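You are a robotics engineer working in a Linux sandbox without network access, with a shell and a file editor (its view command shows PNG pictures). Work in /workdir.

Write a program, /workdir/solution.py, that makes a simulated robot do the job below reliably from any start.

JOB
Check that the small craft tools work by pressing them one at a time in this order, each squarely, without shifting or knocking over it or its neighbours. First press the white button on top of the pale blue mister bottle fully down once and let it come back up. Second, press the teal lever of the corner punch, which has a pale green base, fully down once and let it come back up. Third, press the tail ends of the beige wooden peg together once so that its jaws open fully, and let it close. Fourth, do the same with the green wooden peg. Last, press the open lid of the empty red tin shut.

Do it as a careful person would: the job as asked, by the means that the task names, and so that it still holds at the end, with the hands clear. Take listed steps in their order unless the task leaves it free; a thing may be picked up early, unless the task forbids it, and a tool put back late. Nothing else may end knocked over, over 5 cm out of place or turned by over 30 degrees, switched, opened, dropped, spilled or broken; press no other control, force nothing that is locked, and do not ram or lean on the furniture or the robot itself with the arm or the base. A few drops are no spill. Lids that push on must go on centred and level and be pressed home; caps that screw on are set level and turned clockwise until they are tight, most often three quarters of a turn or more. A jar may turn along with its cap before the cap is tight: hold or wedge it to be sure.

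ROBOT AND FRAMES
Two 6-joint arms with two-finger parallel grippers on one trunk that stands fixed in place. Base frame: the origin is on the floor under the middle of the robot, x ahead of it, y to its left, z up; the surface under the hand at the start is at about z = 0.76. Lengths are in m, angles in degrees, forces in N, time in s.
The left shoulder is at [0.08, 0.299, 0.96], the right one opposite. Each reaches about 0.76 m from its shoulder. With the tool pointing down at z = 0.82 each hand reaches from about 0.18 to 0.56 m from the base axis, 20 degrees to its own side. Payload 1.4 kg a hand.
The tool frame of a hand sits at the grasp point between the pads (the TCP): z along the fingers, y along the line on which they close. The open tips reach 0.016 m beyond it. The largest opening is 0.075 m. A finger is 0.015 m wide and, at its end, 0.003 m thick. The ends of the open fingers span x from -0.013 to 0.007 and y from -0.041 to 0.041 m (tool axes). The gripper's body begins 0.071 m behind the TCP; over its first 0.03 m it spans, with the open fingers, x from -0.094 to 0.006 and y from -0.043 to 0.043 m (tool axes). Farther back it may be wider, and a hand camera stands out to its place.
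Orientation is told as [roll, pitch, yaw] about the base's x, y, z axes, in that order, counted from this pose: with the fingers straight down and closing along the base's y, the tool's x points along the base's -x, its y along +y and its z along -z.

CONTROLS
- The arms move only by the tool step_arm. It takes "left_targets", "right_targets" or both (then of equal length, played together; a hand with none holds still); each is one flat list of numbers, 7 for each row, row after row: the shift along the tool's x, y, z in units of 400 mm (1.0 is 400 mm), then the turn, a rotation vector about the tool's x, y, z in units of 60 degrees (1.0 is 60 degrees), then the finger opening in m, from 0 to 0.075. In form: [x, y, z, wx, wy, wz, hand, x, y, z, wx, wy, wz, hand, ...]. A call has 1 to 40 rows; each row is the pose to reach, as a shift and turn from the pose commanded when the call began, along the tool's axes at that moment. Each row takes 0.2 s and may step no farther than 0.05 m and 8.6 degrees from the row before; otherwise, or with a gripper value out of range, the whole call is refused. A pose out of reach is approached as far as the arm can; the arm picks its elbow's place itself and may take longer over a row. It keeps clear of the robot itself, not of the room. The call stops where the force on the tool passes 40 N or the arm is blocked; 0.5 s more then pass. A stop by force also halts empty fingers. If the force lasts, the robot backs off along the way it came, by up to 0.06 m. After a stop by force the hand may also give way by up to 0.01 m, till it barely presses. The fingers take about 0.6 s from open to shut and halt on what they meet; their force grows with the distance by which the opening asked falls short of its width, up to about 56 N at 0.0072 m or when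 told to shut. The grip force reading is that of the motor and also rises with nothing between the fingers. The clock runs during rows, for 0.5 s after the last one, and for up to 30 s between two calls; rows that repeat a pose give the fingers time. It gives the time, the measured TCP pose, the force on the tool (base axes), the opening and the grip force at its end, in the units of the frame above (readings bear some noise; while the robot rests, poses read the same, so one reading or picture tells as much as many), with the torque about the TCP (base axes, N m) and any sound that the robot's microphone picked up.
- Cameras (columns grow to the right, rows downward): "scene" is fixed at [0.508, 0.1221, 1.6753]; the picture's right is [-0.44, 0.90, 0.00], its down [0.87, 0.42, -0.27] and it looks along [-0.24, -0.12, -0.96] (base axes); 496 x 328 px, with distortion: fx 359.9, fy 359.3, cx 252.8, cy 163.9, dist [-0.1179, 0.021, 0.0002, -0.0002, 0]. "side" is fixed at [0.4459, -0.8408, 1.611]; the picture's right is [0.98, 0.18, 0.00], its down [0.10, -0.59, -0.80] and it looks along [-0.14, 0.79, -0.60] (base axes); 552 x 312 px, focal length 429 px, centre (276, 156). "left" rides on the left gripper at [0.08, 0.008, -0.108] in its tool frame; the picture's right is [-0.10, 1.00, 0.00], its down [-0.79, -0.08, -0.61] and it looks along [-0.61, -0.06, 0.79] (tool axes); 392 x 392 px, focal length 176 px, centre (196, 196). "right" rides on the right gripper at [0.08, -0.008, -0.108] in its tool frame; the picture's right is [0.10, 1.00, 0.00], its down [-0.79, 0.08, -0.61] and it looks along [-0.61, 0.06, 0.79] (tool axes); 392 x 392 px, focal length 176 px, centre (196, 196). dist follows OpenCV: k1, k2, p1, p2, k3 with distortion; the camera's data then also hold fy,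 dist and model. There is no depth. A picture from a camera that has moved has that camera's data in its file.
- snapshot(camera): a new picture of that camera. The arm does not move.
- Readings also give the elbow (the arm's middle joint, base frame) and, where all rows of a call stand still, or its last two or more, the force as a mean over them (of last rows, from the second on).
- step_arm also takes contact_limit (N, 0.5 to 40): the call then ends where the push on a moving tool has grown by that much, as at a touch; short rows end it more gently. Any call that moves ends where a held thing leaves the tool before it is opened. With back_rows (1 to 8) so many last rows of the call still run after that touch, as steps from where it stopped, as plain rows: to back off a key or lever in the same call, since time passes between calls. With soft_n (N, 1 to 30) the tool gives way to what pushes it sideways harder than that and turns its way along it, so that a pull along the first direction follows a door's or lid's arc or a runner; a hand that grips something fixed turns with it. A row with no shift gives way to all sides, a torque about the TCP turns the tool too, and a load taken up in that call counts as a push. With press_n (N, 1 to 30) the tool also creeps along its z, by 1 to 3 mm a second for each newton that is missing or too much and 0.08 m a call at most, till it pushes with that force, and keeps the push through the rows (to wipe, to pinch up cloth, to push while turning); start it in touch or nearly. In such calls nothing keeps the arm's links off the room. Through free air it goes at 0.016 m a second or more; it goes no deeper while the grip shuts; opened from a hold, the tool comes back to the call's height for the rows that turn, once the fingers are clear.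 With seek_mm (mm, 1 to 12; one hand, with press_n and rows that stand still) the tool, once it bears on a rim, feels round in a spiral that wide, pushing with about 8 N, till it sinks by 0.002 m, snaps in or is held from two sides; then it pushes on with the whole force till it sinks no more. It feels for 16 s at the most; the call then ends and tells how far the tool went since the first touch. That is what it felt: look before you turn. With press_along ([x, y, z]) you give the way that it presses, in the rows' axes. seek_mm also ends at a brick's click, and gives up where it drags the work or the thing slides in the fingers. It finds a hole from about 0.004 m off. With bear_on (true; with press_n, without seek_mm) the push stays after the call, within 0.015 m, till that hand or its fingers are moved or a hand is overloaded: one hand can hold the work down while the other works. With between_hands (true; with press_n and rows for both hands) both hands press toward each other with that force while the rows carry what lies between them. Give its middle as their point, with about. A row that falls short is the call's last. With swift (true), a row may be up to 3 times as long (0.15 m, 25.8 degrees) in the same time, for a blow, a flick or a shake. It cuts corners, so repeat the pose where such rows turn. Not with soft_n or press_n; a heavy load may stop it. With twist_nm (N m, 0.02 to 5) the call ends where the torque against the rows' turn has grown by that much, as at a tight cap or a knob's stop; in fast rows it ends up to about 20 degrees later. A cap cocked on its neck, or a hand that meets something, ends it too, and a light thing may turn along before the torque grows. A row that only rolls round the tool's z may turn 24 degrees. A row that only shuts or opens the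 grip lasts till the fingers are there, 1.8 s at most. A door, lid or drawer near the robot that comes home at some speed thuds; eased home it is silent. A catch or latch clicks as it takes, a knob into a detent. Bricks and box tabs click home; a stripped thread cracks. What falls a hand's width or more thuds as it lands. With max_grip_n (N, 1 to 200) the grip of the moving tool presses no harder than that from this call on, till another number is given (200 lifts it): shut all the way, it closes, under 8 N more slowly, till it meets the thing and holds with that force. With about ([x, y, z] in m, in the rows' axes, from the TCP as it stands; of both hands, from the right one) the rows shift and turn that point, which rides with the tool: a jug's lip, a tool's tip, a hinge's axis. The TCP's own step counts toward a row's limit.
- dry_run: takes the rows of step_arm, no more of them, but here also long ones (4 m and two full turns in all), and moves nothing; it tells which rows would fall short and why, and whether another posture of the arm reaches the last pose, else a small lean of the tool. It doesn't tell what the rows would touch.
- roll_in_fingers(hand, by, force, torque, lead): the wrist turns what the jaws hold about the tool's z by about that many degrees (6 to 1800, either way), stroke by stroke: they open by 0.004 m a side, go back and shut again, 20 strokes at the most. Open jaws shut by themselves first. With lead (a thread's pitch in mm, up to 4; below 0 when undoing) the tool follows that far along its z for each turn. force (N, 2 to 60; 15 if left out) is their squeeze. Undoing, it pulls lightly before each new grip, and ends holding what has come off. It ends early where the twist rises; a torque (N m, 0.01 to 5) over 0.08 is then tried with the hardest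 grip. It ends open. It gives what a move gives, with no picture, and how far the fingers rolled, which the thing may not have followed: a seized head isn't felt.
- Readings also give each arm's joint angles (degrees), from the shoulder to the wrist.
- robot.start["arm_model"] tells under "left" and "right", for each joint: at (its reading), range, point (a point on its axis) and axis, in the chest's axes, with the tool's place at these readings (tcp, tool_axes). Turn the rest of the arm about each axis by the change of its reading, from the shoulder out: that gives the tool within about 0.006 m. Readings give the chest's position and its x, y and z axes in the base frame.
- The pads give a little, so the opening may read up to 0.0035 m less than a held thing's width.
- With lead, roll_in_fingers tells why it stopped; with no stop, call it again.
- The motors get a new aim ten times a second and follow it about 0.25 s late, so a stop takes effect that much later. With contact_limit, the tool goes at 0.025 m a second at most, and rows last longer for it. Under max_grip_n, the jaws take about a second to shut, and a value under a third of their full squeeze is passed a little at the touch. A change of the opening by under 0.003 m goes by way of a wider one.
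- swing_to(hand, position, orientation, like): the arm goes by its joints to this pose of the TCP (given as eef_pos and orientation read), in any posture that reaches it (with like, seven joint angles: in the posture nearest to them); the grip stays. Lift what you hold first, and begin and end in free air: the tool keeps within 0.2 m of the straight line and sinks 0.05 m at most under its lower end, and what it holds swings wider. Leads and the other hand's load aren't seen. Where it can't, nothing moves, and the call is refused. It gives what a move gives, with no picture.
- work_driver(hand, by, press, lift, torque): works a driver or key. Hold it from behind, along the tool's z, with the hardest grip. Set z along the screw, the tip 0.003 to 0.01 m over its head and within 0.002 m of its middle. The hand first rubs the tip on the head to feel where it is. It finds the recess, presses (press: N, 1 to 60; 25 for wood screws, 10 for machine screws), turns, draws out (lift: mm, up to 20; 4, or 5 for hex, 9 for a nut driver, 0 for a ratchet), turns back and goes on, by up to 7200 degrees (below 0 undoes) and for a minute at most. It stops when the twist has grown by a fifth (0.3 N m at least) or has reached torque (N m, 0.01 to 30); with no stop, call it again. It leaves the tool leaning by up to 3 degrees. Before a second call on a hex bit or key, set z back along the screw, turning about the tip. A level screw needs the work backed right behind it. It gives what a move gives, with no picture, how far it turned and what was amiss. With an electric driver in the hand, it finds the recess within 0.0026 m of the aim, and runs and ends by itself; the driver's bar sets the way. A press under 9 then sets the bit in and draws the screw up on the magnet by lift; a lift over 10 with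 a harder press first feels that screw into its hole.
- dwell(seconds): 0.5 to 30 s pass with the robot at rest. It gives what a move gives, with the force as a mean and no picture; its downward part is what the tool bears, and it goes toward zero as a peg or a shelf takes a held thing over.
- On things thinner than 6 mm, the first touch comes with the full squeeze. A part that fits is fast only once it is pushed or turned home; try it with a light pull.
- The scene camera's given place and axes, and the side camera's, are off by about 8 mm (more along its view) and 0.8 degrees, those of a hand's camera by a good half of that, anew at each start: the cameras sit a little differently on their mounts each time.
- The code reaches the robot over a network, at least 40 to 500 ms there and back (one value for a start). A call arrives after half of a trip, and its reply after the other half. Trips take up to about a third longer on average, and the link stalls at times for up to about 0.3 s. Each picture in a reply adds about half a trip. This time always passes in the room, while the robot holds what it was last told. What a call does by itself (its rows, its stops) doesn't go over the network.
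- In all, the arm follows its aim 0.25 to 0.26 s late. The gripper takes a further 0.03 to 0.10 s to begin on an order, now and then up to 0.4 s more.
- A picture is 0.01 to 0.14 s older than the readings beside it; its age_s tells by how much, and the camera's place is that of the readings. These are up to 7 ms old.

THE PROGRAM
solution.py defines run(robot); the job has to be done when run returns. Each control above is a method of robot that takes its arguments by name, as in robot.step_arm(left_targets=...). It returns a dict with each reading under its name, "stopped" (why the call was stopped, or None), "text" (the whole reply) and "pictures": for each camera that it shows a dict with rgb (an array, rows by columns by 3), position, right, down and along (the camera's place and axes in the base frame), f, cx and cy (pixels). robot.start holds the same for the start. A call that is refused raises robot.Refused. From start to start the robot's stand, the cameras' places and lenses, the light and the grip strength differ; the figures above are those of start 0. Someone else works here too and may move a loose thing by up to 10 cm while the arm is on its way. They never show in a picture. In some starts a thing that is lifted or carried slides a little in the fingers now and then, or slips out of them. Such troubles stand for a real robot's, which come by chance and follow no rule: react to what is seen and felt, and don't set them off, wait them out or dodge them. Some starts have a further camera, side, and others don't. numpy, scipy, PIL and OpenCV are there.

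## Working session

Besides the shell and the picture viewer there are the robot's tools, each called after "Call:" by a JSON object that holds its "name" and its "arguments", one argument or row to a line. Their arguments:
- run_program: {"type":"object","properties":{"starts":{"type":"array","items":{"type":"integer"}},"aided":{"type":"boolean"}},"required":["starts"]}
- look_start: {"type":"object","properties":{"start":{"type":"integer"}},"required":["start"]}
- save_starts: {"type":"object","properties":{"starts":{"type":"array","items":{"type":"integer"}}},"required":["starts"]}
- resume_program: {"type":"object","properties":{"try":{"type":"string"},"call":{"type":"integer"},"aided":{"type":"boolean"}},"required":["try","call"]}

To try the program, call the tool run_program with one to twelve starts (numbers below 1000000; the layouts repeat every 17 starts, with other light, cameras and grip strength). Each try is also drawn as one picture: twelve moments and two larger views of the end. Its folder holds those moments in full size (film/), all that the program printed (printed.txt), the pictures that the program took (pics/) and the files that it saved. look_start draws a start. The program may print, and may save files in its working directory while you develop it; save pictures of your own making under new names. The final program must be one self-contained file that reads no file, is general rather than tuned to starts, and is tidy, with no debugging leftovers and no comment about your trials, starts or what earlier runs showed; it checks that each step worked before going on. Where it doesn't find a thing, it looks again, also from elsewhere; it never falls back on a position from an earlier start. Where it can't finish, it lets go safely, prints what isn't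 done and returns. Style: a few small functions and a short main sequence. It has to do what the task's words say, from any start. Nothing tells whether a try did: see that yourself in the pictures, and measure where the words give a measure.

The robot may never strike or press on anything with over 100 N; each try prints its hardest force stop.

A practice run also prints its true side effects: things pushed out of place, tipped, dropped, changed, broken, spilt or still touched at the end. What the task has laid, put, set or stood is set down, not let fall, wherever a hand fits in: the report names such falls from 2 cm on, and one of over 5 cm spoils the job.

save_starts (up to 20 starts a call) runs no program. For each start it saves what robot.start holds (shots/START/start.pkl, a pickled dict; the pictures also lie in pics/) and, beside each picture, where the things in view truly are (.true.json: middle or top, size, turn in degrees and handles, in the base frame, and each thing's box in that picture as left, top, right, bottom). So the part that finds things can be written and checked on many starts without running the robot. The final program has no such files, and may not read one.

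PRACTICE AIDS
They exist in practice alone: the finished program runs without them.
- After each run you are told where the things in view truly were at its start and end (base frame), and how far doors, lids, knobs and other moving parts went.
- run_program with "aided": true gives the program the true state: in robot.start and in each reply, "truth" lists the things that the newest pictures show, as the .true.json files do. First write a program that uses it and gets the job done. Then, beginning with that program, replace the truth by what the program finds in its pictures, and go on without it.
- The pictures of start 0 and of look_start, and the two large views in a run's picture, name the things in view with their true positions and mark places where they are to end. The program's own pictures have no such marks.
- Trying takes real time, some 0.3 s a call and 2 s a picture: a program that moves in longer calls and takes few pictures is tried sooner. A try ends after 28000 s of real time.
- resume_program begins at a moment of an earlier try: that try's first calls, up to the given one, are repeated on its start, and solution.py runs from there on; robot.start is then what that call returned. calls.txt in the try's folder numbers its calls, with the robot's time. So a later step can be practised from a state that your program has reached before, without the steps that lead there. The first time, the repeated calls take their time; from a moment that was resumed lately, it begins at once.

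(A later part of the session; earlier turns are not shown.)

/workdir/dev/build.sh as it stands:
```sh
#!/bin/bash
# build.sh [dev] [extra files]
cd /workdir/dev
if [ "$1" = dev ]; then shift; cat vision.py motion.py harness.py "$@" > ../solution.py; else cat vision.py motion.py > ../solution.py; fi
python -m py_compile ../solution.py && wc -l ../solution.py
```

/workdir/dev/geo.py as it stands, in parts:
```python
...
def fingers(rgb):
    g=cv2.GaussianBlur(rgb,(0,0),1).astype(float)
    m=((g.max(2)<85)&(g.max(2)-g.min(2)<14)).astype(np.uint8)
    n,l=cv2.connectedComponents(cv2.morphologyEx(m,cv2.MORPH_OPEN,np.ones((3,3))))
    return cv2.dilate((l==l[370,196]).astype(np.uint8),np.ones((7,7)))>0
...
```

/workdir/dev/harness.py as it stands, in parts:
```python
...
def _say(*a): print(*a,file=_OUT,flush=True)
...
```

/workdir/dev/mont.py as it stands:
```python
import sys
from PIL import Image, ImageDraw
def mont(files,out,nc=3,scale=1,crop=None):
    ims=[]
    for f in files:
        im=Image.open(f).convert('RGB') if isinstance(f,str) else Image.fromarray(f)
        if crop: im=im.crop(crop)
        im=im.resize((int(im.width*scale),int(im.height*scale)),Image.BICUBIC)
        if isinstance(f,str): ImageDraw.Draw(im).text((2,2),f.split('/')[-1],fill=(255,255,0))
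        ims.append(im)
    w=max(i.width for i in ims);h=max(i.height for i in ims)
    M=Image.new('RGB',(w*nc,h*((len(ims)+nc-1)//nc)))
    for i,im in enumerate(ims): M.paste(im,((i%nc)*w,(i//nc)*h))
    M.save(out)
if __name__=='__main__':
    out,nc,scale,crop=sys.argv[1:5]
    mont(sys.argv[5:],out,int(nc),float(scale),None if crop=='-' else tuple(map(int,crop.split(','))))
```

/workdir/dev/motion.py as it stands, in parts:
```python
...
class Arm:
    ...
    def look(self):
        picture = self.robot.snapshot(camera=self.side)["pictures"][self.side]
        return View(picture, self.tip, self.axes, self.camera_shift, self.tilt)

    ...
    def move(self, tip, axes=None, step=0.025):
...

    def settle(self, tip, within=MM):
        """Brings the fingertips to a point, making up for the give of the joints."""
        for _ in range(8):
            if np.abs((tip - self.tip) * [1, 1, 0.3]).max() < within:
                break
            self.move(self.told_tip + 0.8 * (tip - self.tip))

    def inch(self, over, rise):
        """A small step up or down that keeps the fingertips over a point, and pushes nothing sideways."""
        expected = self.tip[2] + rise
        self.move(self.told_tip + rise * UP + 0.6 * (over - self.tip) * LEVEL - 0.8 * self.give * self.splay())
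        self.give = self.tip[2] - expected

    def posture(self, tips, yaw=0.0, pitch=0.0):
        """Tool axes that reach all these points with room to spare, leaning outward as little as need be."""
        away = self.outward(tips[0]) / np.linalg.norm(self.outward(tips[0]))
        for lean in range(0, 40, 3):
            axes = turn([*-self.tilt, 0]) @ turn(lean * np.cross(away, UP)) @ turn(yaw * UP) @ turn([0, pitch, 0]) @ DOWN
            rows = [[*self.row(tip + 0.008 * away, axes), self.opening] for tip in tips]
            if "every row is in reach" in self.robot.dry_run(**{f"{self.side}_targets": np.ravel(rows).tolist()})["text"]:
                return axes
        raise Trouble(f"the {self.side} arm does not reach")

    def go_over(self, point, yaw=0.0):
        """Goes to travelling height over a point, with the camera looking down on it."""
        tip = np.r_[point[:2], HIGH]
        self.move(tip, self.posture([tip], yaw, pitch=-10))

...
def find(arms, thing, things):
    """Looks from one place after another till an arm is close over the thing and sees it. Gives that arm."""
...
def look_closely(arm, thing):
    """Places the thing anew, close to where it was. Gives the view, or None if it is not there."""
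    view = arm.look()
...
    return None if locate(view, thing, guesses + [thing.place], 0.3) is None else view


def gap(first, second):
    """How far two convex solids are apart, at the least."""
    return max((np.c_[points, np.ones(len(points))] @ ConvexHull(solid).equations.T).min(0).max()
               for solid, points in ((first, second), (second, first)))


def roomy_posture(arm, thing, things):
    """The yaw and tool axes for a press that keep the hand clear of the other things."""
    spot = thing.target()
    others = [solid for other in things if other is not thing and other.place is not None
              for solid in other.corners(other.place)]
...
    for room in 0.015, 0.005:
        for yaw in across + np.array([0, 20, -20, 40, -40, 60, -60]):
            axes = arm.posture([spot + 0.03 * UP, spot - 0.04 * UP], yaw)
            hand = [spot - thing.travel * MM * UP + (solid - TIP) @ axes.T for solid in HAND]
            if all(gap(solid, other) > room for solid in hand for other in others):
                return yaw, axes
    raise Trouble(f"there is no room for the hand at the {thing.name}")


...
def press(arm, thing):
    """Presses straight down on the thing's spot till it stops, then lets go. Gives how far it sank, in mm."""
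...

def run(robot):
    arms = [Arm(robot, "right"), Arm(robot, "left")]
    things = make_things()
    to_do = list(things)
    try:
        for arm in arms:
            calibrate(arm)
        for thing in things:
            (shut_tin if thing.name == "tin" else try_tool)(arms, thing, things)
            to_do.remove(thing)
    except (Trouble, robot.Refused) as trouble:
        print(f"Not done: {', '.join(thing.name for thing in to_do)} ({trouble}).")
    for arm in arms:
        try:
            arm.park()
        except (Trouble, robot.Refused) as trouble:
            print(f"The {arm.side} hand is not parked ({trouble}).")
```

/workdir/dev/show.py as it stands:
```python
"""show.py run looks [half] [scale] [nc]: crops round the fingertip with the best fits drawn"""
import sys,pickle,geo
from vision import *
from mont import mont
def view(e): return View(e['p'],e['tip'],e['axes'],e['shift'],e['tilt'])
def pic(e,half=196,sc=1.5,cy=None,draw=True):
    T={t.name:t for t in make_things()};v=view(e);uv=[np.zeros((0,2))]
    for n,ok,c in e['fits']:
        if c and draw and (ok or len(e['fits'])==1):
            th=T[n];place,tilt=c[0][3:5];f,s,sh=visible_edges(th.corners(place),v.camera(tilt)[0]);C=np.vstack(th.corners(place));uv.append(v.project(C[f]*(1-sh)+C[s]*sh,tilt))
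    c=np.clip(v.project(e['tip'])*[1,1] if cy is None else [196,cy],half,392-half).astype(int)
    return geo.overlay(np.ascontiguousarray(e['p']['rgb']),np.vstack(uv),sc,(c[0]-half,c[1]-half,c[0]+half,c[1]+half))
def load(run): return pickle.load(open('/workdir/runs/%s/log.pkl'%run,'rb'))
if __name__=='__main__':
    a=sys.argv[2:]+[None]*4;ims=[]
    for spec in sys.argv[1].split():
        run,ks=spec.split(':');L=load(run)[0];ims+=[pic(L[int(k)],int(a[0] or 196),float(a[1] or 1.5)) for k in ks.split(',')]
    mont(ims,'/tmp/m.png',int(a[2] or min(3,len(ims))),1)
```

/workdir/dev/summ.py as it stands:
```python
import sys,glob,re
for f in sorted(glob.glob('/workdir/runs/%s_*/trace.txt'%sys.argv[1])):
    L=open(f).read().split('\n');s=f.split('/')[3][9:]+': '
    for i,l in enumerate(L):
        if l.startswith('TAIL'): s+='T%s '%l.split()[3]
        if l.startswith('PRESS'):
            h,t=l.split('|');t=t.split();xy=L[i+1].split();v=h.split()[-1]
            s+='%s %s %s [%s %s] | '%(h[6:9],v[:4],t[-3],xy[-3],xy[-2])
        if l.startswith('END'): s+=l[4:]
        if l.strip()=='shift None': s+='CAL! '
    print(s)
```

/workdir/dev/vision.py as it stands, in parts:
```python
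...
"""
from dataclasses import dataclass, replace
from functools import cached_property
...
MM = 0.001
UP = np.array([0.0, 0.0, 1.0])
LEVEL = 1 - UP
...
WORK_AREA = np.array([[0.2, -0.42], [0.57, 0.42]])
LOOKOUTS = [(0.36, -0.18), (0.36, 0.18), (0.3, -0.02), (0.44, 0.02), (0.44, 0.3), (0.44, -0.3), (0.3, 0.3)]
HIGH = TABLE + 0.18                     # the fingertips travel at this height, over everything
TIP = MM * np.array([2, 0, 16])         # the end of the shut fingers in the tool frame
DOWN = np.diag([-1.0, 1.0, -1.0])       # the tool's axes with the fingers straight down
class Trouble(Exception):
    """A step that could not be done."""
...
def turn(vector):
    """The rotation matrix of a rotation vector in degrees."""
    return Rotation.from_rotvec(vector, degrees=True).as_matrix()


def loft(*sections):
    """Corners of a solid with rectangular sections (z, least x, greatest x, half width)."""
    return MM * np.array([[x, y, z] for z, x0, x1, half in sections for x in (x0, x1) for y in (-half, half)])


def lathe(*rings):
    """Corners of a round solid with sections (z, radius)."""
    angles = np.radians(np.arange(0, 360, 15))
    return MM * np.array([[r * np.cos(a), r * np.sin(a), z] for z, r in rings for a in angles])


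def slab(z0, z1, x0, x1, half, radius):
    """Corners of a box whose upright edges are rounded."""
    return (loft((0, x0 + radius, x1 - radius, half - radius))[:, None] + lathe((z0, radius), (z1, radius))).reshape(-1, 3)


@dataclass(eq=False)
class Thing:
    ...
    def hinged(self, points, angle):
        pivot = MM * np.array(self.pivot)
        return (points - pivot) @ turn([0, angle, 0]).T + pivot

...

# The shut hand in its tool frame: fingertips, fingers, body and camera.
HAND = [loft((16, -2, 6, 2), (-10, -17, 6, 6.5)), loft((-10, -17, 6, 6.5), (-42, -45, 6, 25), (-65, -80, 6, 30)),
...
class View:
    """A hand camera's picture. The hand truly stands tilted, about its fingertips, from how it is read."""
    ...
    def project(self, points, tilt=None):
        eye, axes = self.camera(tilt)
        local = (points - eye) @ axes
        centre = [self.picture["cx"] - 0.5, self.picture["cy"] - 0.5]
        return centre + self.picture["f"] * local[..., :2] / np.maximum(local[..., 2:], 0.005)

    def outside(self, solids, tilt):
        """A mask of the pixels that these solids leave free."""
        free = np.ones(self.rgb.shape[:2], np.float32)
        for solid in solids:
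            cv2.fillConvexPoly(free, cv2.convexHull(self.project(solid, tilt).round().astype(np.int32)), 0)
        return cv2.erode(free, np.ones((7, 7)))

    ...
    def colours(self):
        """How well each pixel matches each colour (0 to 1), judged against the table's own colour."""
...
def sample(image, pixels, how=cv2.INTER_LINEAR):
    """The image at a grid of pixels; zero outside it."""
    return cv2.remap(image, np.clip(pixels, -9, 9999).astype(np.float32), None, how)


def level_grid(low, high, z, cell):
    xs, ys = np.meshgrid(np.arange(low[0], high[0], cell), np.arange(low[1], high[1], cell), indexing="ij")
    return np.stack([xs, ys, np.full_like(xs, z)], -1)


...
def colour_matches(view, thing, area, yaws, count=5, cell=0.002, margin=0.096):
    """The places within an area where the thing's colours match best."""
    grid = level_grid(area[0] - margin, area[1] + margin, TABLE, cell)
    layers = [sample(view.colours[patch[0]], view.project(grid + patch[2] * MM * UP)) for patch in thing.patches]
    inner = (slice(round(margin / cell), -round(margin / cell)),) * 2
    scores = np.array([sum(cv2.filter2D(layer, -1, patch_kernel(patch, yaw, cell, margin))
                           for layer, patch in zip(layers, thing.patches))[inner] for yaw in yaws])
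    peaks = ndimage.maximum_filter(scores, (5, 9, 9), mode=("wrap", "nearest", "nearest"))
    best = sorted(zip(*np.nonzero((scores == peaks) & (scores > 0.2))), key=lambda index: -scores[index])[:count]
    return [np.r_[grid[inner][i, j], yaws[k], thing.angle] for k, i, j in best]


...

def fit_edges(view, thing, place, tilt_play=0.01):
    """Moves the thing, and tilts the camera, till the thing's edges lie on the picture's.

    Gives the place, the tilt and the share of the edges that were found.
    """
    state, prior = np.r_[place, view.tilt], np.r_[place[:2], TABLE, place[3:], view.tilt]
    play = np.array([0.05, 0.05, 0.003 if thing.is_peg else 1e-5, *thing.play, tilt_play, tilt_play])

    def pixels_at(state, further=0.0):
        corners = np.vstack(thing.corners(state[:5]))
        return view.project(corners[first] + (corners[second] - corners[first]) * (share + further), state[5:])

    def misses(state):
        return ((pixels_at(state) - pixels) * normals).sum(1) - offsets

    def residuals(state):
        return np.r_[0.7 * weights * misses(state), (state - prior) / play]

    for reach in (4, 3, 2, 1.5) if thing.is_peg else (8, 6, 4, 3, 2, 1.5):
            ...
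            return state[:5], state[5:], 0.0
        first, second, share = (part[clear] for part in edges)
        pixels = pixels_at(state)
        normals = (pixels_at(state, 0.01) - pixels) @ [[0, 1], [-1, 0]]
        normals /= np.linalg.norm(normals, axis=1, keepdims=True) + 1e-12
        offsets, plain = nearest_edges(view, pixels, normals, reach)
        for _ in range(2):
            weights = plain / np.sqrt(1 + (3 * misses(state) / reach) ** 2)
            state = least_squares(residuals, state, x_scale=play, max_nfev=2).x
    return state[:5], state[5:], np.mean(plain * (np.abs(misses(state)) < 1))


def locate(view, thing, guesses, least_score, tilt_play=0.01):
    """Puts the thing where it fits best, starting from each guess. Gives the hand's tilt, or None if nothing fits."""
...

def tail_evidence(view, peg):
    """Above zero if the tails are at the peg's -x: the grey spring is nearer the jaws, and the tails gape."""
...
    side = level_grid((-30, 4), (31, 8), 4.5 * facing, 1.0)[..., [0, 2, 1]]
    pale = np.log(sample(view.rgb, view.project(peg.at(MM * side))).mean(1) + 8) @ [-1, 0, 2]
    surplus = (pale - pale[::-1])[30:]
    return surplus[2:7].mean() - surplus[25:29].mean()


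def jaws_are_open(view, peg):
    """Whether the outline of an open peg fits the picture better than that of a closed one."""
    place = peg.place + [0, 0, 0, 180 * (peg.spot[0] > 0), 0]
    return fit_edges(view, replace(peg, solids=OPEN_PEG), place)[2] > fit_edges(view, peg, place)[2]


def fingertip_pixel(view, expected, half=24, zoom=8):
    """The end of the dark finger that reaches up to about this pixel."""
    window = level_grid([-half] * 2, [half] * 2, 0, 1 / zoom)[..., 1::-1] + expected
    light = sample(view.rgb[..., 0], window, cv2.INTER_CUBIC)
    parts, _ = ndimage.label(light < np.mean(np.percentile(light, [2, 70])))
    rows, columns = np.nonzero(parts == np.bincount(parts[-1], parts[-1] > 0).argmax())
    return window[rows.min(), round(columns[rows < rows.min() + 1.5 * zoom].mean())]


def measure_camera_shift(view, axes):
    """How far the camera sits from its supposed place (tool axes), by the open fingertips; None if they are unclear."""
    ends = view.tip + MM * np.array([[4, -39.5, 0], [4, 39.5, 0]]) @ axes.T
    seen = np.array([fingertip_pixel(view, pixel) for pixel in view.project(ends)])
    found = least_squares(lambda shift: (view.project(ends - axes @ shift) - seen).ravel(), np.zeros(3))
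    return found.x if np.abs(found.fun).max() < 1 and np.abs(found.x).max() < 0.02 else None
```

```bash
cd /workdir/dev; python - <<'E'
s=open('vision.py').read()
a=s.index('@dataclass');b=s.index('# The shut hand in its')
s=s[:a]+'''def hinged(points, pivot, angle):
    """Points turned about a level hinge that runs along y."""
    return (points - MM * np.array(pivot)) @ turn([0, angle, 0]).T + MM * np.array(pivot)


@dataclass(eq=False)
class Thing:
    """A thing on the table. Its place is [x, y, z, yaw, angle of its lid]; None till it is seen."""
    name: str
    solids: list                # convex parts; the last one is the one that moves
    pressed: np.ndarray         # that part when it is fully down
    patches: list               # level patches that tell it: (colour, weight, z, x0, x1, y0, y1)
    spot: tuple                 # where it is pressed
    travel: float               # how far the spot then sinks
    force: float                # N that hold it fully down
    lid_angle: float = 0.0      # first guess
    play: tuple = (0, 20, 0)    # how freely a fit may change z, yaw and the lid's angle
    place: np.ndarray = None

    def at(self, points, place=None):
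        """Points of the thing's own frame in the base frame."""
        place = self.place if place is None else place
        return points @ turn(place[3] * UP).T + place[:3]

    def corners(self, place):
        return [self.at(solid, place) for solid in self.solids[:-1] + [hinged(self.solids[-1], LID_HINGE, place[4])]]

    def target(self):
        return self.at(MM * np.array(self.spot))

    def lookout(self):
        """Where the fingertips stand, at travelling height, for the camera to see it well."""
        spot = self.target()
        return spot[:2] - [0.25 * (HIGH - spot[2]), 0]

    @property
    def is_peg(self):
        return self.name.endswith("peg")


def make_things():
    """The five things, in the order of the job."""
    button, lever, lid = lathe((127, 7.8), (139, 7.8)), slab(37, 42, -26, 41, 14.5, 3), slab(22, 29, -41, 41, 56, 9.5)
    mister = Thing("mister", [lathe((0, 20), (92.5, 20), (100, 16), (104, 11.5)), lathe((104, 11.5), (119, 11.5)), button],
                   pressed=button - 6 * MM * UP,
                   patches=[("cool", 0.3, z, -r, r, -r, r) for z, r in ((5, 14), (50, 14), (95, 14), (135, 5))]
                   + [("cool", -0.5, z, -45, 45, -45, 45) for z in (5, 70)],
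                   spot=(0, 0, 139), travel=6, force=14, play=(0, 0, 0))
    punch = Thing("punch", [loft((0, -46, 46, 40), (5, -46, 46, 40)), slab(5, 24.5, -13, 24, 20.5, 4), lever],
                  pressed=hinged(lever, (37, 0, 38), -11),
                  patches=[("teal", 0.8, 42, -24, 39, -13, 13), ("teal", -0.8, 42, -45, 60, -35, 35),
                           ("cool", 1, 5, -44, 44, -38, 38), ("cool", -1, 5, -65, 65, -60, 60)],
                  spot=(-16, 0, 43), travel=10, force=14)
    beige = Thing("beige peg", [loft((0, -30, 30, 4.5), (10, -30, 30, 4.5))],
                  pressed=loft((0, -30, 30, 4.5), (2.5, -30, 30, 4.5), (15, 28, 29, 4.5)),
                  patches=[("shade", 1, 5, -28, 28, -6, -3), ("shade", -1, 10, -28, 28, -2, 4),
                           ("shade", -0.5, 5, 36, 56, -7, -2), ("shade", -0.5, 5, -56, -36, -7, -2)],
                  spot=(-23, 0, 10), travel=5.5, force=11, play=(0.003, 20, 0))
    green = replace(beige, name="green peg",
                    patches=[("green", 1.3, 5, -29, 29, -4, 4), ("green", -1.3, 5, -45, 45, -20, 20)])
    tin = Thing("tin", [slab(0, 26, -40, 40, 55, 9.5), lid], pressed=lid,
                patches=[("red", 1.5, 20, -40, 40, -55, 55), ("red", -1.5, 20, -65, 40, -75, 75),
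                         ("red", 0.8, 85, 48, 54, -55, 55), ("red", -0.5, 85, 48, 54, -75, 75)],
                spot=(-25, 0, 29), travel=0, force=10, lid_angle=100, play=(0, 20, 5))
    return [mister, punch, beige, green, tin]


LID_HINGE = (43, 0, 27)
SHUT_TIN_PATCHES = [("red", 2, 29, -40, 40, -55, 55), ("red", -2, 29, -70, 70, -85, 85)]

'''+s[b:]
s=s.replace('np.array([0.05, 0.05, 0.003 if thing.is_peg else 1e-5, *thing.play, tilt_play, tilt_play])','np.array([0.05, 0.05, *thing.play, tilt_play, tilt_play]) + 1e-5').replace('tilt_play=0.01','tilt_play=0.0')
s=s.replace('''    def residuals(state):
        return np.r_[0.7 * weights * misses(state), (state - prior) / play]
''','''    def residuals(change):
        return np.r_[0.7 * weights * misses(prior + change * play), change]
''')
s=s.replace('state = least_squares(residuals, state, x_scale=play, max_nfev=2).x','state = prior + play * least_squares(residuals, (state - prior) / play, method="lm", xtol=0.01).x')
a=s.index('def tail_evidence(');b=s.index('def fingertip_pixel(')
s=s[:a]+'''def tail_evidence(view, peg):
    """Above zero if the tails are at the end to be pressed: they gape, and the grey spring is nearer the jaws."""
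    facing = np.sign((view.eye - peg.target()) @ turn(peg.place[3] * UP)[:, 1])
    side = level_grid((-30, 4), (31, 8), 4.5 * facing, 1.0)[..., [0, 2, 1]]
    pale = np.log(sample(view.rgb, view.project(peg.at(MM * side))).mean(1) + 8) @ [-1, 0, 2]
    surplus = np.sign(peg.spot[0]) * (pale - pale[::-1])[30:]
    return surplus[25:29].mean() - surplus[2:7].mean()


def pressed_evidence(view, thing):
    """How much better the thing's pressed shape fits the picture than its shape at rest."""
    guesses = [np.r_[thing.at(np.array([0, aside * MM, 0])), thing.place[3:]] for aside in (0, -2.5, 2.5)]
    down, up = (max(fit_edges(view, shape, guess)[2] for guess in guesses)
                for shape in (replace(thing, solids=thing.solids[:-1] + [thing.pressed]), thing))
    return down - up


'''+s[b:]
open('vision.py','w').write(s)

s=open('motion.py').read()
a=s.index('def roomy_posture(');b=s.index('def run(')
s=s[:a]+'''def hover(arm, thing, things, spot):
    """Comes down to a little over a spot of the thing, with the hand turned to keep clear of its neighbours."""
    others = [solid for other in things if other is not thing and other.place is not None
              for solid in other.corners(other.place)]
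    across = thing.place[3] % 180 - 90 if thing.is_peg else 0
    for room, yaw in product((0.015, 0.005), across + np.array([0, 20, -20, 40, -40, 60, -60, 180])):
        axes = arm.posture([spot + 0.03 * UP, spot - 0.04 * UP], yaw)
        if axes is not None and all(gap(spot - thing.travel * MM * UP + (solid - TIP) @ axes.T, other) > room
                                    for solid in HAND for other in others):
            if arm.tip[2] > spot[2] + 0.03:
                arm.go_over(spot, yaw)
            return arm.move(spot + 0.022 * UP, axes)
    raise Trouble(f"the hand cannot get at the {thing.name}")


def line_up(arm, thing, things):
    """Brings the fingertips just over the spot to press. False if the thing is no longer where it was."""
    if thing.is_peg:
        hover(arm, thing, things, thing.at(MM * UP * thing.spot))
        view = look_closely(arm, thing)
        if view is None:
            return False
        if tail_evidence(view, thing) < 0:
            thing.spot, thing.pressed = (np.multiply(part, [-1, 1, 1]) for part in (thing.spot, thing.pressed))
    hover(arm, thing, things, thing.target())
    for _ in range(5):
        if look_closely(arm, thing) is None:
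            return False
        point = thing.target() + 0.011 * UP
        if arm.is_at(point, 2 * MM):
            return True
        arm.settle(point)
    return False


def push_down(arm, thing):
    """Presses straight down on the thing's spot till it stops. Gives how far it sank under load, in mm."""
    spot, free = thing.target(), []
    heights, forces = [arm.tip[2] / MM], [0]
    while arm.told_tip[2] > spot[2] - 0.07 and arm.tip[2] > spot[2] - (thing.travel + 8) * MM:
        arm.inch(spot, -2.5 * MM)
        if arm.tip[2] > spot[2] + 4 * MM or not free:
            free.append(arm.force[2])
        heights.append(arm.tip[2] / MM)
        forces.append(arm.force[2] - np.median(free))
        if forces[-1] > thing.force + 6 or (forces[-1] > thing.force and np.ptp(heights[-3:]) < 0.7):
            return heights[np.flatnonzero(np.less(forces, 3))[-1]] - heights[-1]
    return 0.0


def let_go(arm, thing):
    """Eases straight up off the thing's spot."""
    spot = thing.target()
    while min(arm.tip[2], arm.told_tip[2]) < spot[2] + 4 * MM and arm.told_tip[2] < spot[2] + 0.02:
        arm.inch(spot, 3 * MM)
    clear = spot + 0.03 * UP
    arm.move(clear, arm.posture([clear], arm.yaw), step=0.005)


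def try_tool(arms, thing, things):
    """Presses a button, a lever or a peg's tails once, and checks that it went down and came back."""
    for _ in range(4):
        arm = find(arms, thing, things)
        if not line_up(arm, thing, things):
            continue
        sunk = push_down(arm, thing)
        went_down = sunk > 0.6 * thing.travel or pressed_evidence(arm.look(), thing) > 0.05
        let_go(arm, thing)
        if went_down:
            view = look_closely(arm, thing) or find(arms, thing, things).look()
            if pressed_evidence(view, thing) > 0.05:
                raise Trouble(f"the {thing.name} did not spring back")
            return
    raise Trouble(f"the {thing.name} could not be pressed")


def tip_lid_over(arm, tin):
    """Goes down behind the lid and pushes it round its hinge. False if the tin is no longer where it was."""
    def behind_lid(angle):
        return tin.at(hinged(MM * (tin.spot + 3 * UP), LID_HINGE, angle))

    arm.go_over(behind_lid(90), tin.place[3])
    if look_closely(arm, tin) is None:
        return False
    path = [behind_lid(angle) for angle in np.linspace(tin.place[4] + 28, 8, 13)]
    arm.go_over(path[0], tin.place[3])
    axes = arm.posture(path, tin.place[3], pitch=-5)
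    for point in path:
        arm.move(point, axes, step=0.008)
    arm.move(path[-1], arm.posture([path[-1], path[-1] - 0.04 * UP], tin.place[3]))
    return True


def shut_tin(arms, tin, things):
    """Tips the lid over, presses it home and checks that it stays shut."""
    for _ in range(3):
        arm = find(arms, tin, things)
        if not tip_lid_over(arm, tin):
            continue
        shut = replace(tin, patches=SHUT_TIN_PATCHES, lid_angle=0, place=np.r_[tin.place[:4], 0])
        push_down(arm, shut)
        let_go(arm, shut)
        arm.move(shut.at(np.array([-0.04, 0, 0.1])))
        if look_closely(arm, shut) is not None and shut.place[4] < 5:
            return
    raise Trouble("the lid did not shut")


'''+s[b:]
s=s.replace('''    def settle(self, tip, within=MM):''','''    def is_at(self, tip, within):
        return np.abs((tip - self.tip) * [1, 1, 0.3]).max() < within

    def settle(self, tip):''').replace('''            if np.abs((tip - self.tip) * [1, 1, 0.3]).max() < within:
                break
            self.move(self.told_tip + 0.8 * (tip - self.tip))''','''            if not self.is_at(tip, MM):
                self.move(self.told_tip + 0.8 * (tip - self.tip))''')
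s=s.replace('''leaning outward as little as need be."""''','''leaning outward as little as need be; else None."""')
s=s.replace('''        raise Trouble(f"the {self.side} arm does not reach")
''','''        return None
''')
s=s.replace('''np.degrees(np.arctan2(-self.told_axes[0, 1], self.told_axes[1, 1])))''','self.yaw)')
s=s.replace('''    def read(self''','''    @property
    def yaw(self):
        return np.degrees(np.arctan2(-self.told_axes[0, 1], self.told_axes[1, 1]))

    def read(self''')
open('motion.py','w').write(s)
s=open('vision.py').read().replace('import cycle','import cycle, product');open('vision.py','w').write(s)
s=open('harness.py').read().replace('_press=press','_press=push_down;_pe=pressed_evidence').replace('def press(arm','def push_down(arm').replace("p.place[2]","p.place[3]")
s=s.replace('def run(robot):','''def pressed_evidence(v,t):
    r=_pe(v,t);_say('EVID',t.name,'%.2f'%r);return r
def run(robot):''')
open('harness.py','w').write(s)
s=open('summ.py').read().replace("s+='%s %s %s [%s %s] | '%(h[6:9],v[:4],t[-3],xy[-3],xy[-2])","s+='| %s %s %s '%(h[6:9],v[:3],t[-1])").replace("        if l.startswith('END')","        if l.startswith('EVID'): s+='E%s '%l.split()[-1]\n        if l.startswith('END'): s+=' '.join(L[i-1].split()[k] for k in(2,7) if k<len(L[i-1].split()))+' '\n        if l.startswith('END')")
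open('summ.py','w').write(s)
E
cat > t.py <<'E'
from show import *
import glob,time
t0=time.time()
for run in [f.split('/')[2] for f in sorted(glob.glob('../runs/012_*'))]:
    L=load(run)[0];T={t.name:t for t in make_things()};s=run
    for k,e in enumerate(L):
        if e['by'].startswith('press') and len(L[k-1]['fits'])==1:
            n,ok,c=L[k-1]['fits'][0];pl=c[0][3];th=T[n];th.place,_,sup=fit_edges(view(L[k-1]),th,np.r_[pl[:2],.76,pl[2]%180 if th.is_peg else pl[2],0])
            s+=' | %s (%.2f %.2f) '%(n[:3],c[0][1],sup)+' '.join('%5.2f'%pressed_evidence(view(ee),th) for ee in (e,L[k-1],L[k+1]))
    print(s)
print(time.time()-t0)
E
python t.py; ./build.sh dev
```

```text
633 ../solution.py  File "<stdin>", line 235
    def run(robot):''')
                   ^
SyntaxError: unterminated triple-quoted string literal (detected at line 238)
Traceback (most recent call last):
  File "/workdir/dev/t.py", line 9, in <module>
    s+=' | %s (%.2f %.2f) '%(n[:3],c[0][1],sup)+' '.join('%5.2f'%pressed_evidence(view(ee),th) for ee in (e,L[k-1],L[k+1]))
                                                ~~~~~~~~^^^^^^^^^^^^^^^^^^^^^^^^^^^^^^^^^^^^^^^^^^^^^^^^^^^^^^^^^^^^^^^^^^^
  File "/workdir/dev/t.py", line 9, in <genexpr>
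    s+=' | %s (%.2f %.2f) '%(n[:3],c[0][1],sup)+' '.join('%5.2f'%pressed_evidence(view(ee),th) for ee in (e,L[k-1],L[k+1]))
                                                                 ^^^^^^^^^^^^^^^^
NameError: name 'pressed_evidence' is not defined
```

```bash
cd /workdir/dev; cat > motion.py <<'E'


# ---------------------------------------------------------------- moving

class Arm:
    """One arm, led by the end of its shut fingers."""

    def __init__(self, robot, side):
        self.robot, self.side = robot, side
        self.mirror = np.array([1, 1 if side == "left" else -1, 1])
        self.opening, self.camera_shift, self.tilts = 0.075, np.zeros(3), []
        self.read(robot.start)
        self.told_tip, self.told_axes = self.tip, self.axes

    @property
    def tilt(self):
        return np.median(self.tilts or [(0, 0)], axis=0)

    @property
    def yaw(self):
        return np.degrees(np.arctan2(-self.told_axes[0, 1], self.told_axes[1, 1]))

    def read(self, reply):
        self.axes = Rotation.from_euler("xyz", reply[f"{self.side}_orientation"], degrees=True).as_matrix() @ DOWN
        self.tip = reply[f"{self.side}_eef_pos"] + self.axes @ TIP
        self.force, self.elbow = reply[f"{self.side}_contact_force"], reply[f"{self.side}_elbow"]
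        self.give = 0.0

    def look(self):
        picture = self.robot.snapshot(camera=self.side)["pictures"][self.side]
        return View(picture, self.tip, self.axes, self.camera_shift, self.tilt)

    def outward(self, point):
        """The level way from the shoulder to a point."""
        return np.r_[point[:2], 0] - SHOULDER * self.mirror * LEVEL

    def row(self, tip, axes):
        shift = (tip - self.told_tip - (axes - self.told_axes) @ TIP) @ self.told_axes
        return np.r_[shift / 0.4, Rotation.from_matrix(self.told_axes.T @ axes).as_rotvec(degrees=True) / 60]

    def targets(self, rows):
        return {f"{self.side}_targets": [float(value) for row in rows for value in (*row, self.opening)]}

    def move(self, tip, axes=None, step=0.025):
        axes = self.told_axes if axes is None else axes
        row = self.row(tip, axes)
        count = min(38, 1 + int(max(np.linalg.norm(row[:3]) * 0.4 / step, np.linalg.norm(row[3:]) * 60 / 7)))
        reply = self.robot.step_arm(**self.targets(row * min(k / count, 1) for k in range(1, count + 3)))
        self.read(reply)
        self.told_tip, self.told_axes = tip, axes
        if reply["stopped"] or "out of reach" in reply["text"]:
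            self.told_tip, self.told_axes = self.tip, self.axes
            raise Trouble(f"the {self.side} arm stopped: {reply['stopped'] or 'out of reach'}")

    def is_at(self, tip, within):
        return np.abs((tip - self.tip) * [1, 1, 0.3]).max() < within

    def settle(self, tip):
        """Brings the fingertips to a point, making up for the joints' friction."""
        for _ in range(8):
            if not self.is_at(tip, MM):
                self.move(self.told_tip + 0.8 * (tip - self.tip))

    def inch(self, over, rise):
        """A small step up or down over a point. Soft joints give outward as they give upward: that is made up for."""
        levers = self.tip - [SHOULDER * self.mirror, self.elbow]
        splay = -levers[:, 2] @ levers / (levers[:, :2] ** 2).sum()
        expected = self.tip[2] + rise
        self.move(self.told_tip + rise * UP + (0.6 * (over - self.tip) - 0.8 * self.give * splay) * LEVEL)
        self.give = self.tip[2] - expected

    def posture(self, tips, yaw, pitch=0.0):
        """Tool axes that reach all these points with room to spare, leaning outward as little as need be."""
        away = self.outward(tips[0]) / np.linalg.norm(self.outward(tips[0]))
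        wanted = turn(yaw * UP) @ turn([0, pitch, 0]) @ DOWN
        for lean in range(0, 45, 3):
            axes = turn([*-self.tilt, 0]) @ turn(lean * np.cross(away, UP)) @ wanted
            reply = self.robot.dry_run(**self.targets(self.row(tip + 0.008 * away, axes) for tip in tips))
            if "every row is in reach" in reply["text"]:
                return axes
        raise Trouble(f"the {self.side} arm does not reach")

    def go_over(self, point, yaw=0.0):
        """Goes to travelling height over a point, with the camera looking down on it."""
        tip = np.r_[point[:2], HIGH]
        self.move(tip, self.posture([tip], yaw, pitch=-10))

    def rise(self):
        if self.told_tip[2] < HIGH - 0.005:
            self.go_over(self.told_tip, self.yaw)

    def park(self, point=PARKS[0]):
        tip = np.r_[point, HIGH] * self.mirror
        if not np.allclose(tip, self.told_tip):
            self.rise()
            self.move(tip, DOWN, step=0.04)


def calibrate(arm):
    """Finds how the hand's camera truly sits; from then on the fingers are kept shut."""
    for point in PARKS:
        arm.park(point)
        shift = measure_camera_shift(arm.look(), arm.axes)
        if shift is not None:
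            arm.camera_shift, arm.opening = shift, 0.0
            return
    raise Trouble(f"the {arm.side} camera does not show the fingertips")


def take_arm(arms, point):
    """The arm nearest to a point; the other one makes way."""
    near, far = sorted(arms, key=lambda arm: np.linalg.norm(arm.outward(point)))
    far.park()
    near.rise()
    return near


def survey(arm, things):
    """Looks over the table, notes where the things are and how the hand is tilted. Gives those that it saw."""
    view, seen = arm.look(), []
    for thing in sorted(things, key=lambda thing: thing.name == "beige peg"):
        tells_tilt = thing.name in ("mister", "punch") or (thing.name == "tin" and not arm.tilts)
        area = WORK_AREA if thing.place is None else np.clip(thing.place[:2] + [[-0.14], [0.14]], *WORK_AREA)
        guesses = colour_matches(view, thing, area, [0] if thing.name == "mister" else range(-180, 180, 10))
        tilt = locate(view, thing, guesses, least_score=0.45, tilt_play=1 if tells_tilt else 0.1)
        if tilt is not None:
            seen.append(thing)
            view.colours["shade"] *= view.outside(thing.corners(thing.place), tilt)
            arm.tilts += [tilt] * tells_tilt
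            view.tilt = arm.tilt
    return seen


def find(arms, thing, things):
    """Looks from one place after another till an arm is close over the thing and sees it. Gives that arm."""
    lookouts = cycle(LOOKOUTS)
    for _ in range(2 * len(LOOKOUTS)):
        point = next(lookouts) if thing.place is None else thing.lookout()
        arm = take_arm(arms, point)
        arm.go_over(point)
        if thing not in survey(arm, things):
            thing.place = None
        elif np.linalg.norm(thing.lookout() - point) < 0.04:
            return arm
    raise Trouble(f"the {thing.name} was not found")


def look_closely(arm, thing):
    """Places the thing anew, close to where it was. Gives the view, or None if it is not there."""
    view = arm.look()
    guesses = colour_matches(view, thing, thing.place[:2] + [[-0.02], [0.02]], [thing.place[3]], count=2)
    return None if locate(view, thing, guesses + [thing.place], least_score=0.3) is None else view


def roomy_posture(arm, thing, things, spot):
    """The yaw and the tool axes for pressing on a spot that keep the hand clear of the other things."""
    others = [solid for other in things if other is not thing and other.place is not None
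              for solid in other.corners(other.place)]
    across = thing.place[3] % 180 - 90 if thing.is_peg else 0
    for room, yaw in product((0.015, 0.005), across + np.array([0, 20, -20, 40, -40, 60, -60, 80, -80])):
        with suppress(Trouble):
            axes = arm.posture([spot + 0.03 * UP, spot - 0.04 * UP], yaw)
            hand = [spot - thing.travel * MM * UP + (solid - TIP) @ axes.T for solid in HAND]
            if all(gap(solid, other) > room for solid in hand for other in others):
                return yaw, axes
    raise Trouble(f"the hand cannot get at the {thing.name}")


def line_up(arm, thing, things):
    """Brings the fingertips just over the spot to press. False if the thing is no longer where it was."""
    spot = thing.at(MM * UP * thing.spot) if thing.is_peg else thing.target()
    yaw, axes = roomy_posture(arm, thing, things, spot)
    arm.go_over(spot, yaw)
    arm.move(spot + 0.022 * UP, axes)
    view = look_closely(arm, thing)
    if view and thing.is_peg:
        if tail_evidence(view, thing) < 0:
            thing.spot, thing.pressed = (np.multiply(part, [-1, 1, 1]) for part in (thing.spot, thing.pressed))
        arm.move(thing.target() + 0.022 * UP, roomy_posture(arm, thing, things, thing.target())[1])
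    for _ in range(4):
        if not view:
            break
        arm.settle(thing.target() + 0.012 * UP)
        view = look_closely(arm, thing)
        if view and arm.is_at(thing.target() + 0.012 * UP, 2 * MM):
            return True
    return False


def push_down(arm, thing):
    """Presses straight down on the thing's spot till it stops. Gives how far it sank under load, in mm."""
    spot, free = thing.target(), []
    heights, forces = [arm.tip[2] / MM], [0]
    while arm.told_tip[2] > spot[2] - 0.07 and arm.tip[2] > spot[2] - (thing.travel + 8) * MM:
        arm.inch(spot, -2.5 * MM)
        if arm.tip[2] > spot[2] + 4 * MM or not free:
            free.append(arm.force[2])
        heights.append(arm.tip[2] / MM)
        forces.append(arm.force[2] - np.median(free))
        if forces[-1] > thing.force + 6 or (forces[-1] > thing.force and np.ptp(heights[-3:]) < 0.7):
            return heights[np.flatnonzero(np.less(forces, 3))[-1]] - heights[-1]
    return 0.0


def let_go(arm, thing):
    """Eases straight up off the thing's spot."""
    spot = thing.target()
    while min(arm.tip[2], arm.told_tip[2]) < spot[2] + 4 * MM and arm.told_tip[2] < spot[2] + 0.02:
        arm.inch(spot, 3 * MM)
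    clear = spot + 0.03 * UP
    arm.move(clear, arm.posture([clear], arm.yaw), step=0.005)


def try_tool(arms, thing, things):
    """Presses a button, a lever or a peg's tails once, and checks that it went down and came back."""
    for _ in range(4):
        arm = find(arms, thing, things)
        if not line_up(arm, thing, things):
            continue
        sunk = push_down(arm, thing)
        went_down = pressed_evidence(arm.look(), thing) > 0.1 or sunk > 0.7 * thing.travel
        let_go(arm, thing)
        if went_down:
            view = look_closely(arm, thing) or find(arms, thing, things).look()
            if pressed_evidence(view, thing) > 0.05:
                raise Trouble(f"the {thing.name} did not spring back")
            return
    raise Trouble(f"the {thing.name} could not be pressed")


def tip_lid_over(arm, tin):
    """Goes down behind the lid and pushes it round its hinge. False if the tin is no longer where it was."""
    def behind_lid(angle):
        return tin.at(hinged(MM * (tin.spot + 3 * UP), LID_HINGE, angle))

    arm.go_over(behind_lid(75), tin.place[3])
    if not look_closely(arm, tin):
        return False
    yaw, lid_angle = tin.place[3:]
    path = [behind_lid(angle) for angle in np.linspace(lid_angle + 28, 8, 13)]
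    arm.go_over(path[0], yaw)
    axes = arm.posture(path, yaw, pitch=-5)
    for point in path:
        arm.move(point, axes, step=0.008)
    arm.move(path[-1], arm.posture([path[-1], path[-1] - 0.04 * UP], yaw))
    return True


def shut_tin(arms, tin, things):
    """Tips the lid over, presses it home and checks that it stays shut."""
    for _ in range(3):
        arm = find(arms, tin, things)
        if not tip_lid_over(arm, tin):
            continue
        shut = replace(tin, patches=SHUT_TIN_PATCHES, lid_angle=0, place=np.r_[tin.place[:4], 0])
        push_down(arm, shut)
        let_go(arm, shut)
        arm.move(shut.at(np.array([-0.04, 0, 0.1])))
        if look_closely(arm, shut) and shut.place[4] < 5:
            return
    raise Trouble("the lid did not shut")


def run(robot):
    arms = [Arm(robot, "right"), Arm(robot, "left")]
    things = make_things()
    to_do = list(things)
    try:
        for arm in arms:
            calibrate(arm)
        for thing in things:
            (shut_tin if thing.name == "tin" else try_tool)(arms, thing, things)
            to_do.remove(thing)
    except (Trouble, robot.Refused) as trouble:
        print(f"Not done: {', '.join(thing.name for thing in to_do)} ({trouble}).")
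    for arm in arms:
        try:
            arm.park()
        except (Trouble, robot.Refused) as trouble:
            print(f"The {arm.side} hand is not parked ({trouble}).")
E
cat > /tmp/new_shapes.py <<'E'
def hinged(points, pivot, angle):
    """Points turned about a level hinge that runs along y."""
    return (points - MM * np.array(pivot)) @ turn([0, angle, 0]).T + MM * np.array(pivot)


def gap(first, second):
    """How far two convex solids are apart, at the least."""
    return max((np.c_[points, np.ones(len(points))] @ ConvexHull(solid).equations.T).min(0).max()
               for solid, points in ((first, second), (second, first)))


@dataclass(eq=False)
class Thing:
    """A thing on the table. Its place is [x, y, z, yaw, angle of its lid]; None till it is seen."""
    name: str
    solids: list                # convex parts; the last one is the one that moves
    pressed: np.ndarray         # that part when it is fully down
    patches: list               # level patches that tell it: (colour, weight, z, x0, x1, y0, y1)
    spot: tuple                 # where it is pressed
    travel: float               # how far the spot then sinks
    force: float                # N that hold it fully down
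    lid_angle: float = 0.0      # first guess
    play: tuple = (0, 20, 0)    # how freely a fit may change z, yaw and the lid's angle
    place: np.ndarray = None

    def at(self, points, place=None):
        """Points of the thing's own frame in the base frame."""
        place = self.place if place is None else place
        return points @ turn(place[3] * UP).T + place[:3]

    def corners(self, place):
        return [self.at(solid, place) for solid in self.solids[:-1] + [hinged(self.solids[-1], LID_HINGE, place[4])]]

    def target(self):
        return self.at(MM * np.array(self.spot))

    def lookout(self):
        """Where the fingertips stand, at travelling height, for the camera to see it well."""
        return self.place[:2] - [0.3 * (HIGH - self.target()[2]), 0]

    @property
    def is_peg(self):
        return self.name.endswith("peg")


def make_things():
    """The five things, in the order of the job."""
    button, lever, lid = lathe((127, 7.8), (139, 7.8)), slab(37, 42, -26, 41, 14.5, 3), slab(22, 29, -41, 41, 56, 9.5)
    mister = Thing("mister",
                   [lathe((0, 20), (92.5, 20), (100, 16), (104, 11.5)), lathe((104, 11.5), (119, 11.5)), button],
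                   pressed=button - 6 * MM * UP,
                   patches=[("cool", 0.3, z, -r, r, -r, r) for z, r in ((5, 14), (50, 14), (95, 14), (135, 5))]
                   + [("cool", -0.5, z, -45, 45, -45, 45) for z in (5, 70)],
                   spot=(0, 0, 139), travel=6, force=14, play=(0, 0, 0))
    punch = Thing("punch", [loft((0, -46, 46, 40), (5, -46, 46, 40)), slab(5, 24.5, -13, 24, 20.5, 4), lever],
                  pressed=hinged(lever, (37, 0, 38), -11),
                  patches=[("teal", 0.8, 42, -24, 39, -13, 13), ("teal", -0.8, 42, -45, 60, -35, 35),
                           ("cool", 1, 5, -44, 44, -38, 38), ("cool", -1, 5, -65, 65, -60, 60)],
                  spot=(-16, 0, 43), travel=10, force=14)
    beige = Thing("beige peg", [loft((0, -30, 30, 4.5), (10, -30, 30, 4.5))],
                  pressed=loft((0, -30, 30, 4.5), (2.5, -30, 30, 4.5), (15, 28, 29, 4.5)),
                  patches=[("shade", 1, 5, -28, 28, -6, -3), ("shade", -1, 10, -28, 28, -2, 4),
                           ("shade", -0.5, 5, 36, 56, -7, -2), ("shade", -0.5, 5, -56, -36, -7, -2)],
                  spot=(-23, 0, 10), travel=5.5, force=11, play=(0.003, 20, 0))
    green = replace(beige, name="green peg",
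                    patches=[("green", 1.3, 5, -29, 29, -4, 4), ("green", -1.3, 5, -45, 45, -20, 20)])
    tin = Thing("tin", [slab(0, 26, -40, 40, 55, 9.5), lid], pressed=lid,
                patches=[("red", 1.5, 20, -40, 40, -55, 55), ("red", -1.5, 20, -65, 40, -75, 75),
                         ("red", 0.8, 85, 48, 54, -55, 55), ("red", -0.5, 85, 48, 54, -75, 75)],
                spot=(-25, 0, 29), travel=0, force=10, lid_angle=100, play=(0, 20, 5))
    return [mister, punch, beige, green, tin]


LID_HINGE = (43, 0, 27)
SHUT_TIN_PATCHES = [("red", 2, 29, -40, 40, -55, 55), ("red", -2, 29, -70, 70, -85, 85)]

E
cat > /tmp/new_evid.py <<'E'
def tail_evidence(view, peg):
    """Above zero if the tails are at the end to be pressed: they gape, and the grey spring is nearer the jaws."""
    facing = np.sign((view.eye - peg.target()) @ turn(peg.place[3] * UP)[:, 1])
    side = level_grid((-30, 4), (31, 8), 4.5 * facing, 1.0)[..., [0, 2, 1]]
    pale = np.log(sample(view.rgb, view.project(peg.at(MM * side))).mean(1) + 8) @ [-1, 0, 2]
    surplus = np.sign(peg.spot[0]) * (pale - pale[::-1])[30:]
    return surplus[25:29].mean() - surplus[2:7].mean()


def pressed_evidence(view, thing):
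    """How much better the thing's pressed shape fits the picture than its shape at rest."""
    guesses = [np.r_[thing.at(np.array([0, aside * MM, 0])), thing.place[3:]] for aside in (0, -2.5, 2.5)]
    down, up = (max(fit_edges(view, shape, guess)[2] for guess in guesses)
                for shape in (replace(thing, solids=thing.solids[:-1] + [thing.pressed]), thing))
    return down - up


E
cat > /tmp/ed.py <<'E'
s=open('vision.py').read()
def between(s,a,b,f): return s[:s.index(a)]+open(f).read()+s[s.index(b):]
s=between(s,'@dataclass','# The shut hand in its','/tmp/new_shapes.py')
s=between(s,'def tail_evidence(','def fingertip_pixel(','/tmp/new_evid.py')
for a,b in [('np.array([0.05, 0.05, 0.003 if thing.is_peg else 1e-5, *thing.play, tilt_play, tilt_play])','np.array([0.05, 0.05, *thing.play, tilt_play, tilt_play]) + 1e-5'),('tilt_play=0.01','tilt_play=0.0'),
 ('def residuals(state):','def residuals(change):'),('misses(state), (state - prior) / play]','misses(prior + change * play), change]'),
 ('state = least_squares(residuals, state, x_scale=play, max_nfev=2).x','state = prior + play * least_squares(residuals, (state - prior) / play, method="lm", xtol=0.01).x'),
 ('import cycle','import cycle, product'),('from dataclasses','from contextlib import suppress\nfrom dataclasses'),('thing.angle]','thing.lid_angle]'),
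 ('HIGH = ','PARKS = [(0.25, 0.45), (0.22, 0.52), (0.27, 0.38), (0.16, 0.55)]\nSHOULDER = np.array([0.08, 0.3, 0.96])\nHIGH = ')]:
    assert a in s,a;s=s.replace(a,b)
open('vision.py','w').write(s)
s=open('harness.py').read().replace('_press=press','_press=push_down;_pe=pressed_evidence').replace('def press(arm','def push_down(arm').replace("p.place[2]","p.place[3]")
s=s.replace('def run(robot):',"def pressed_evidence(v,t):\n    r=_pe(v,t);_say('EVID',t.name,'%.2f'%r);return r\ndef run(robot):")
open('harness.py','w').write(s)
E
python /tmp/ed.py; cat > summ.py <<'E'
import sys,glob,re
for f in sorted(glob.glob('/workdir/runs/%s_*/trace.txt'%sys.argv[1])):
    L=open(f).read().split('\n');s=f.split('/')[3][9:]+': '
    for i,l in enumerate(L):
        if l.startswith('TAIL'): s+='T%s '%l.split()[3]
        if l.startswith('EVID'): s+='E%s '%l.split()[-1]
        if l.startswith('PRESS'): h,t=l.split('|');s+='|%s %.0f %s '%(h[6:9],float(h.split()[-1]),t.split()[-1])
        if l.startswith('END'): s+=' '.join(L[i-1].split()[2:8:5])+' looks '+l.split()[4]
        if l.strip()=='shift None': s+='CAL! '
    print(s.replace('0.','.') if 0 else s)
E
python t.py; ./build.sh dev
```

```text
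012_start107 | mis (0.83 0.80)  0.03 -0.05 -0.10 | pun (0.83 0.81)  0.04 -0.09 -0.11 | bei (0.80 0.79)  0.15 -0.28 -0.32 | gre (1.00 0.99)  0.20 -0.22 -0.22
012_start200 | mis (0.81 0.79)  0.07 -0.02 -0.07 | pun (0.74 0.74)  0.05  0.01  0.02 | bei (0.74 0.73)  0.31 -0.24 -0.24 | gre (0.99 1.00)  0.16 -0.19 -0.19
012_start205 | mis (0.69 0.67)  0.04 -0.04 -0.05 | pun (0.73 0.70)  0.01 -0.03  0.08 | bei (0.77 0.78)  0.21 -0.18 -0.21 | gre (0.98 1.00)  0.35 -0.26 -0.17
8.668004989624023
660 ../solution.py
```

```bash
cd /workdir/dev; cat > t2.py <<'E'
from show import *
ims=[]
L=load('012_start205')[0]
for k,e in enumerate(L):
    if e['by'].startswith('press') and L[k-1]['fits'][0][0]=='punch':
        pl=L[k-1]['fits'][0][2][0][3];th=make_things()[1]
        for ee in (L[k+1],e):
            q,t,sup=fit_edges(view(ee),th,np.r_[pl[:2],.76,pl[2],0]);ee['fits']=[('punch',True,[(0,0,0,q,t)])]
            if ee is not e: ims.append(pic(ee,48,5,152,False))
            ims.append(pic(ee,48,5,152))
mont(ims,'/tmp/m.png',3,1)
E
python t2.py
```

```text
(no output)
```

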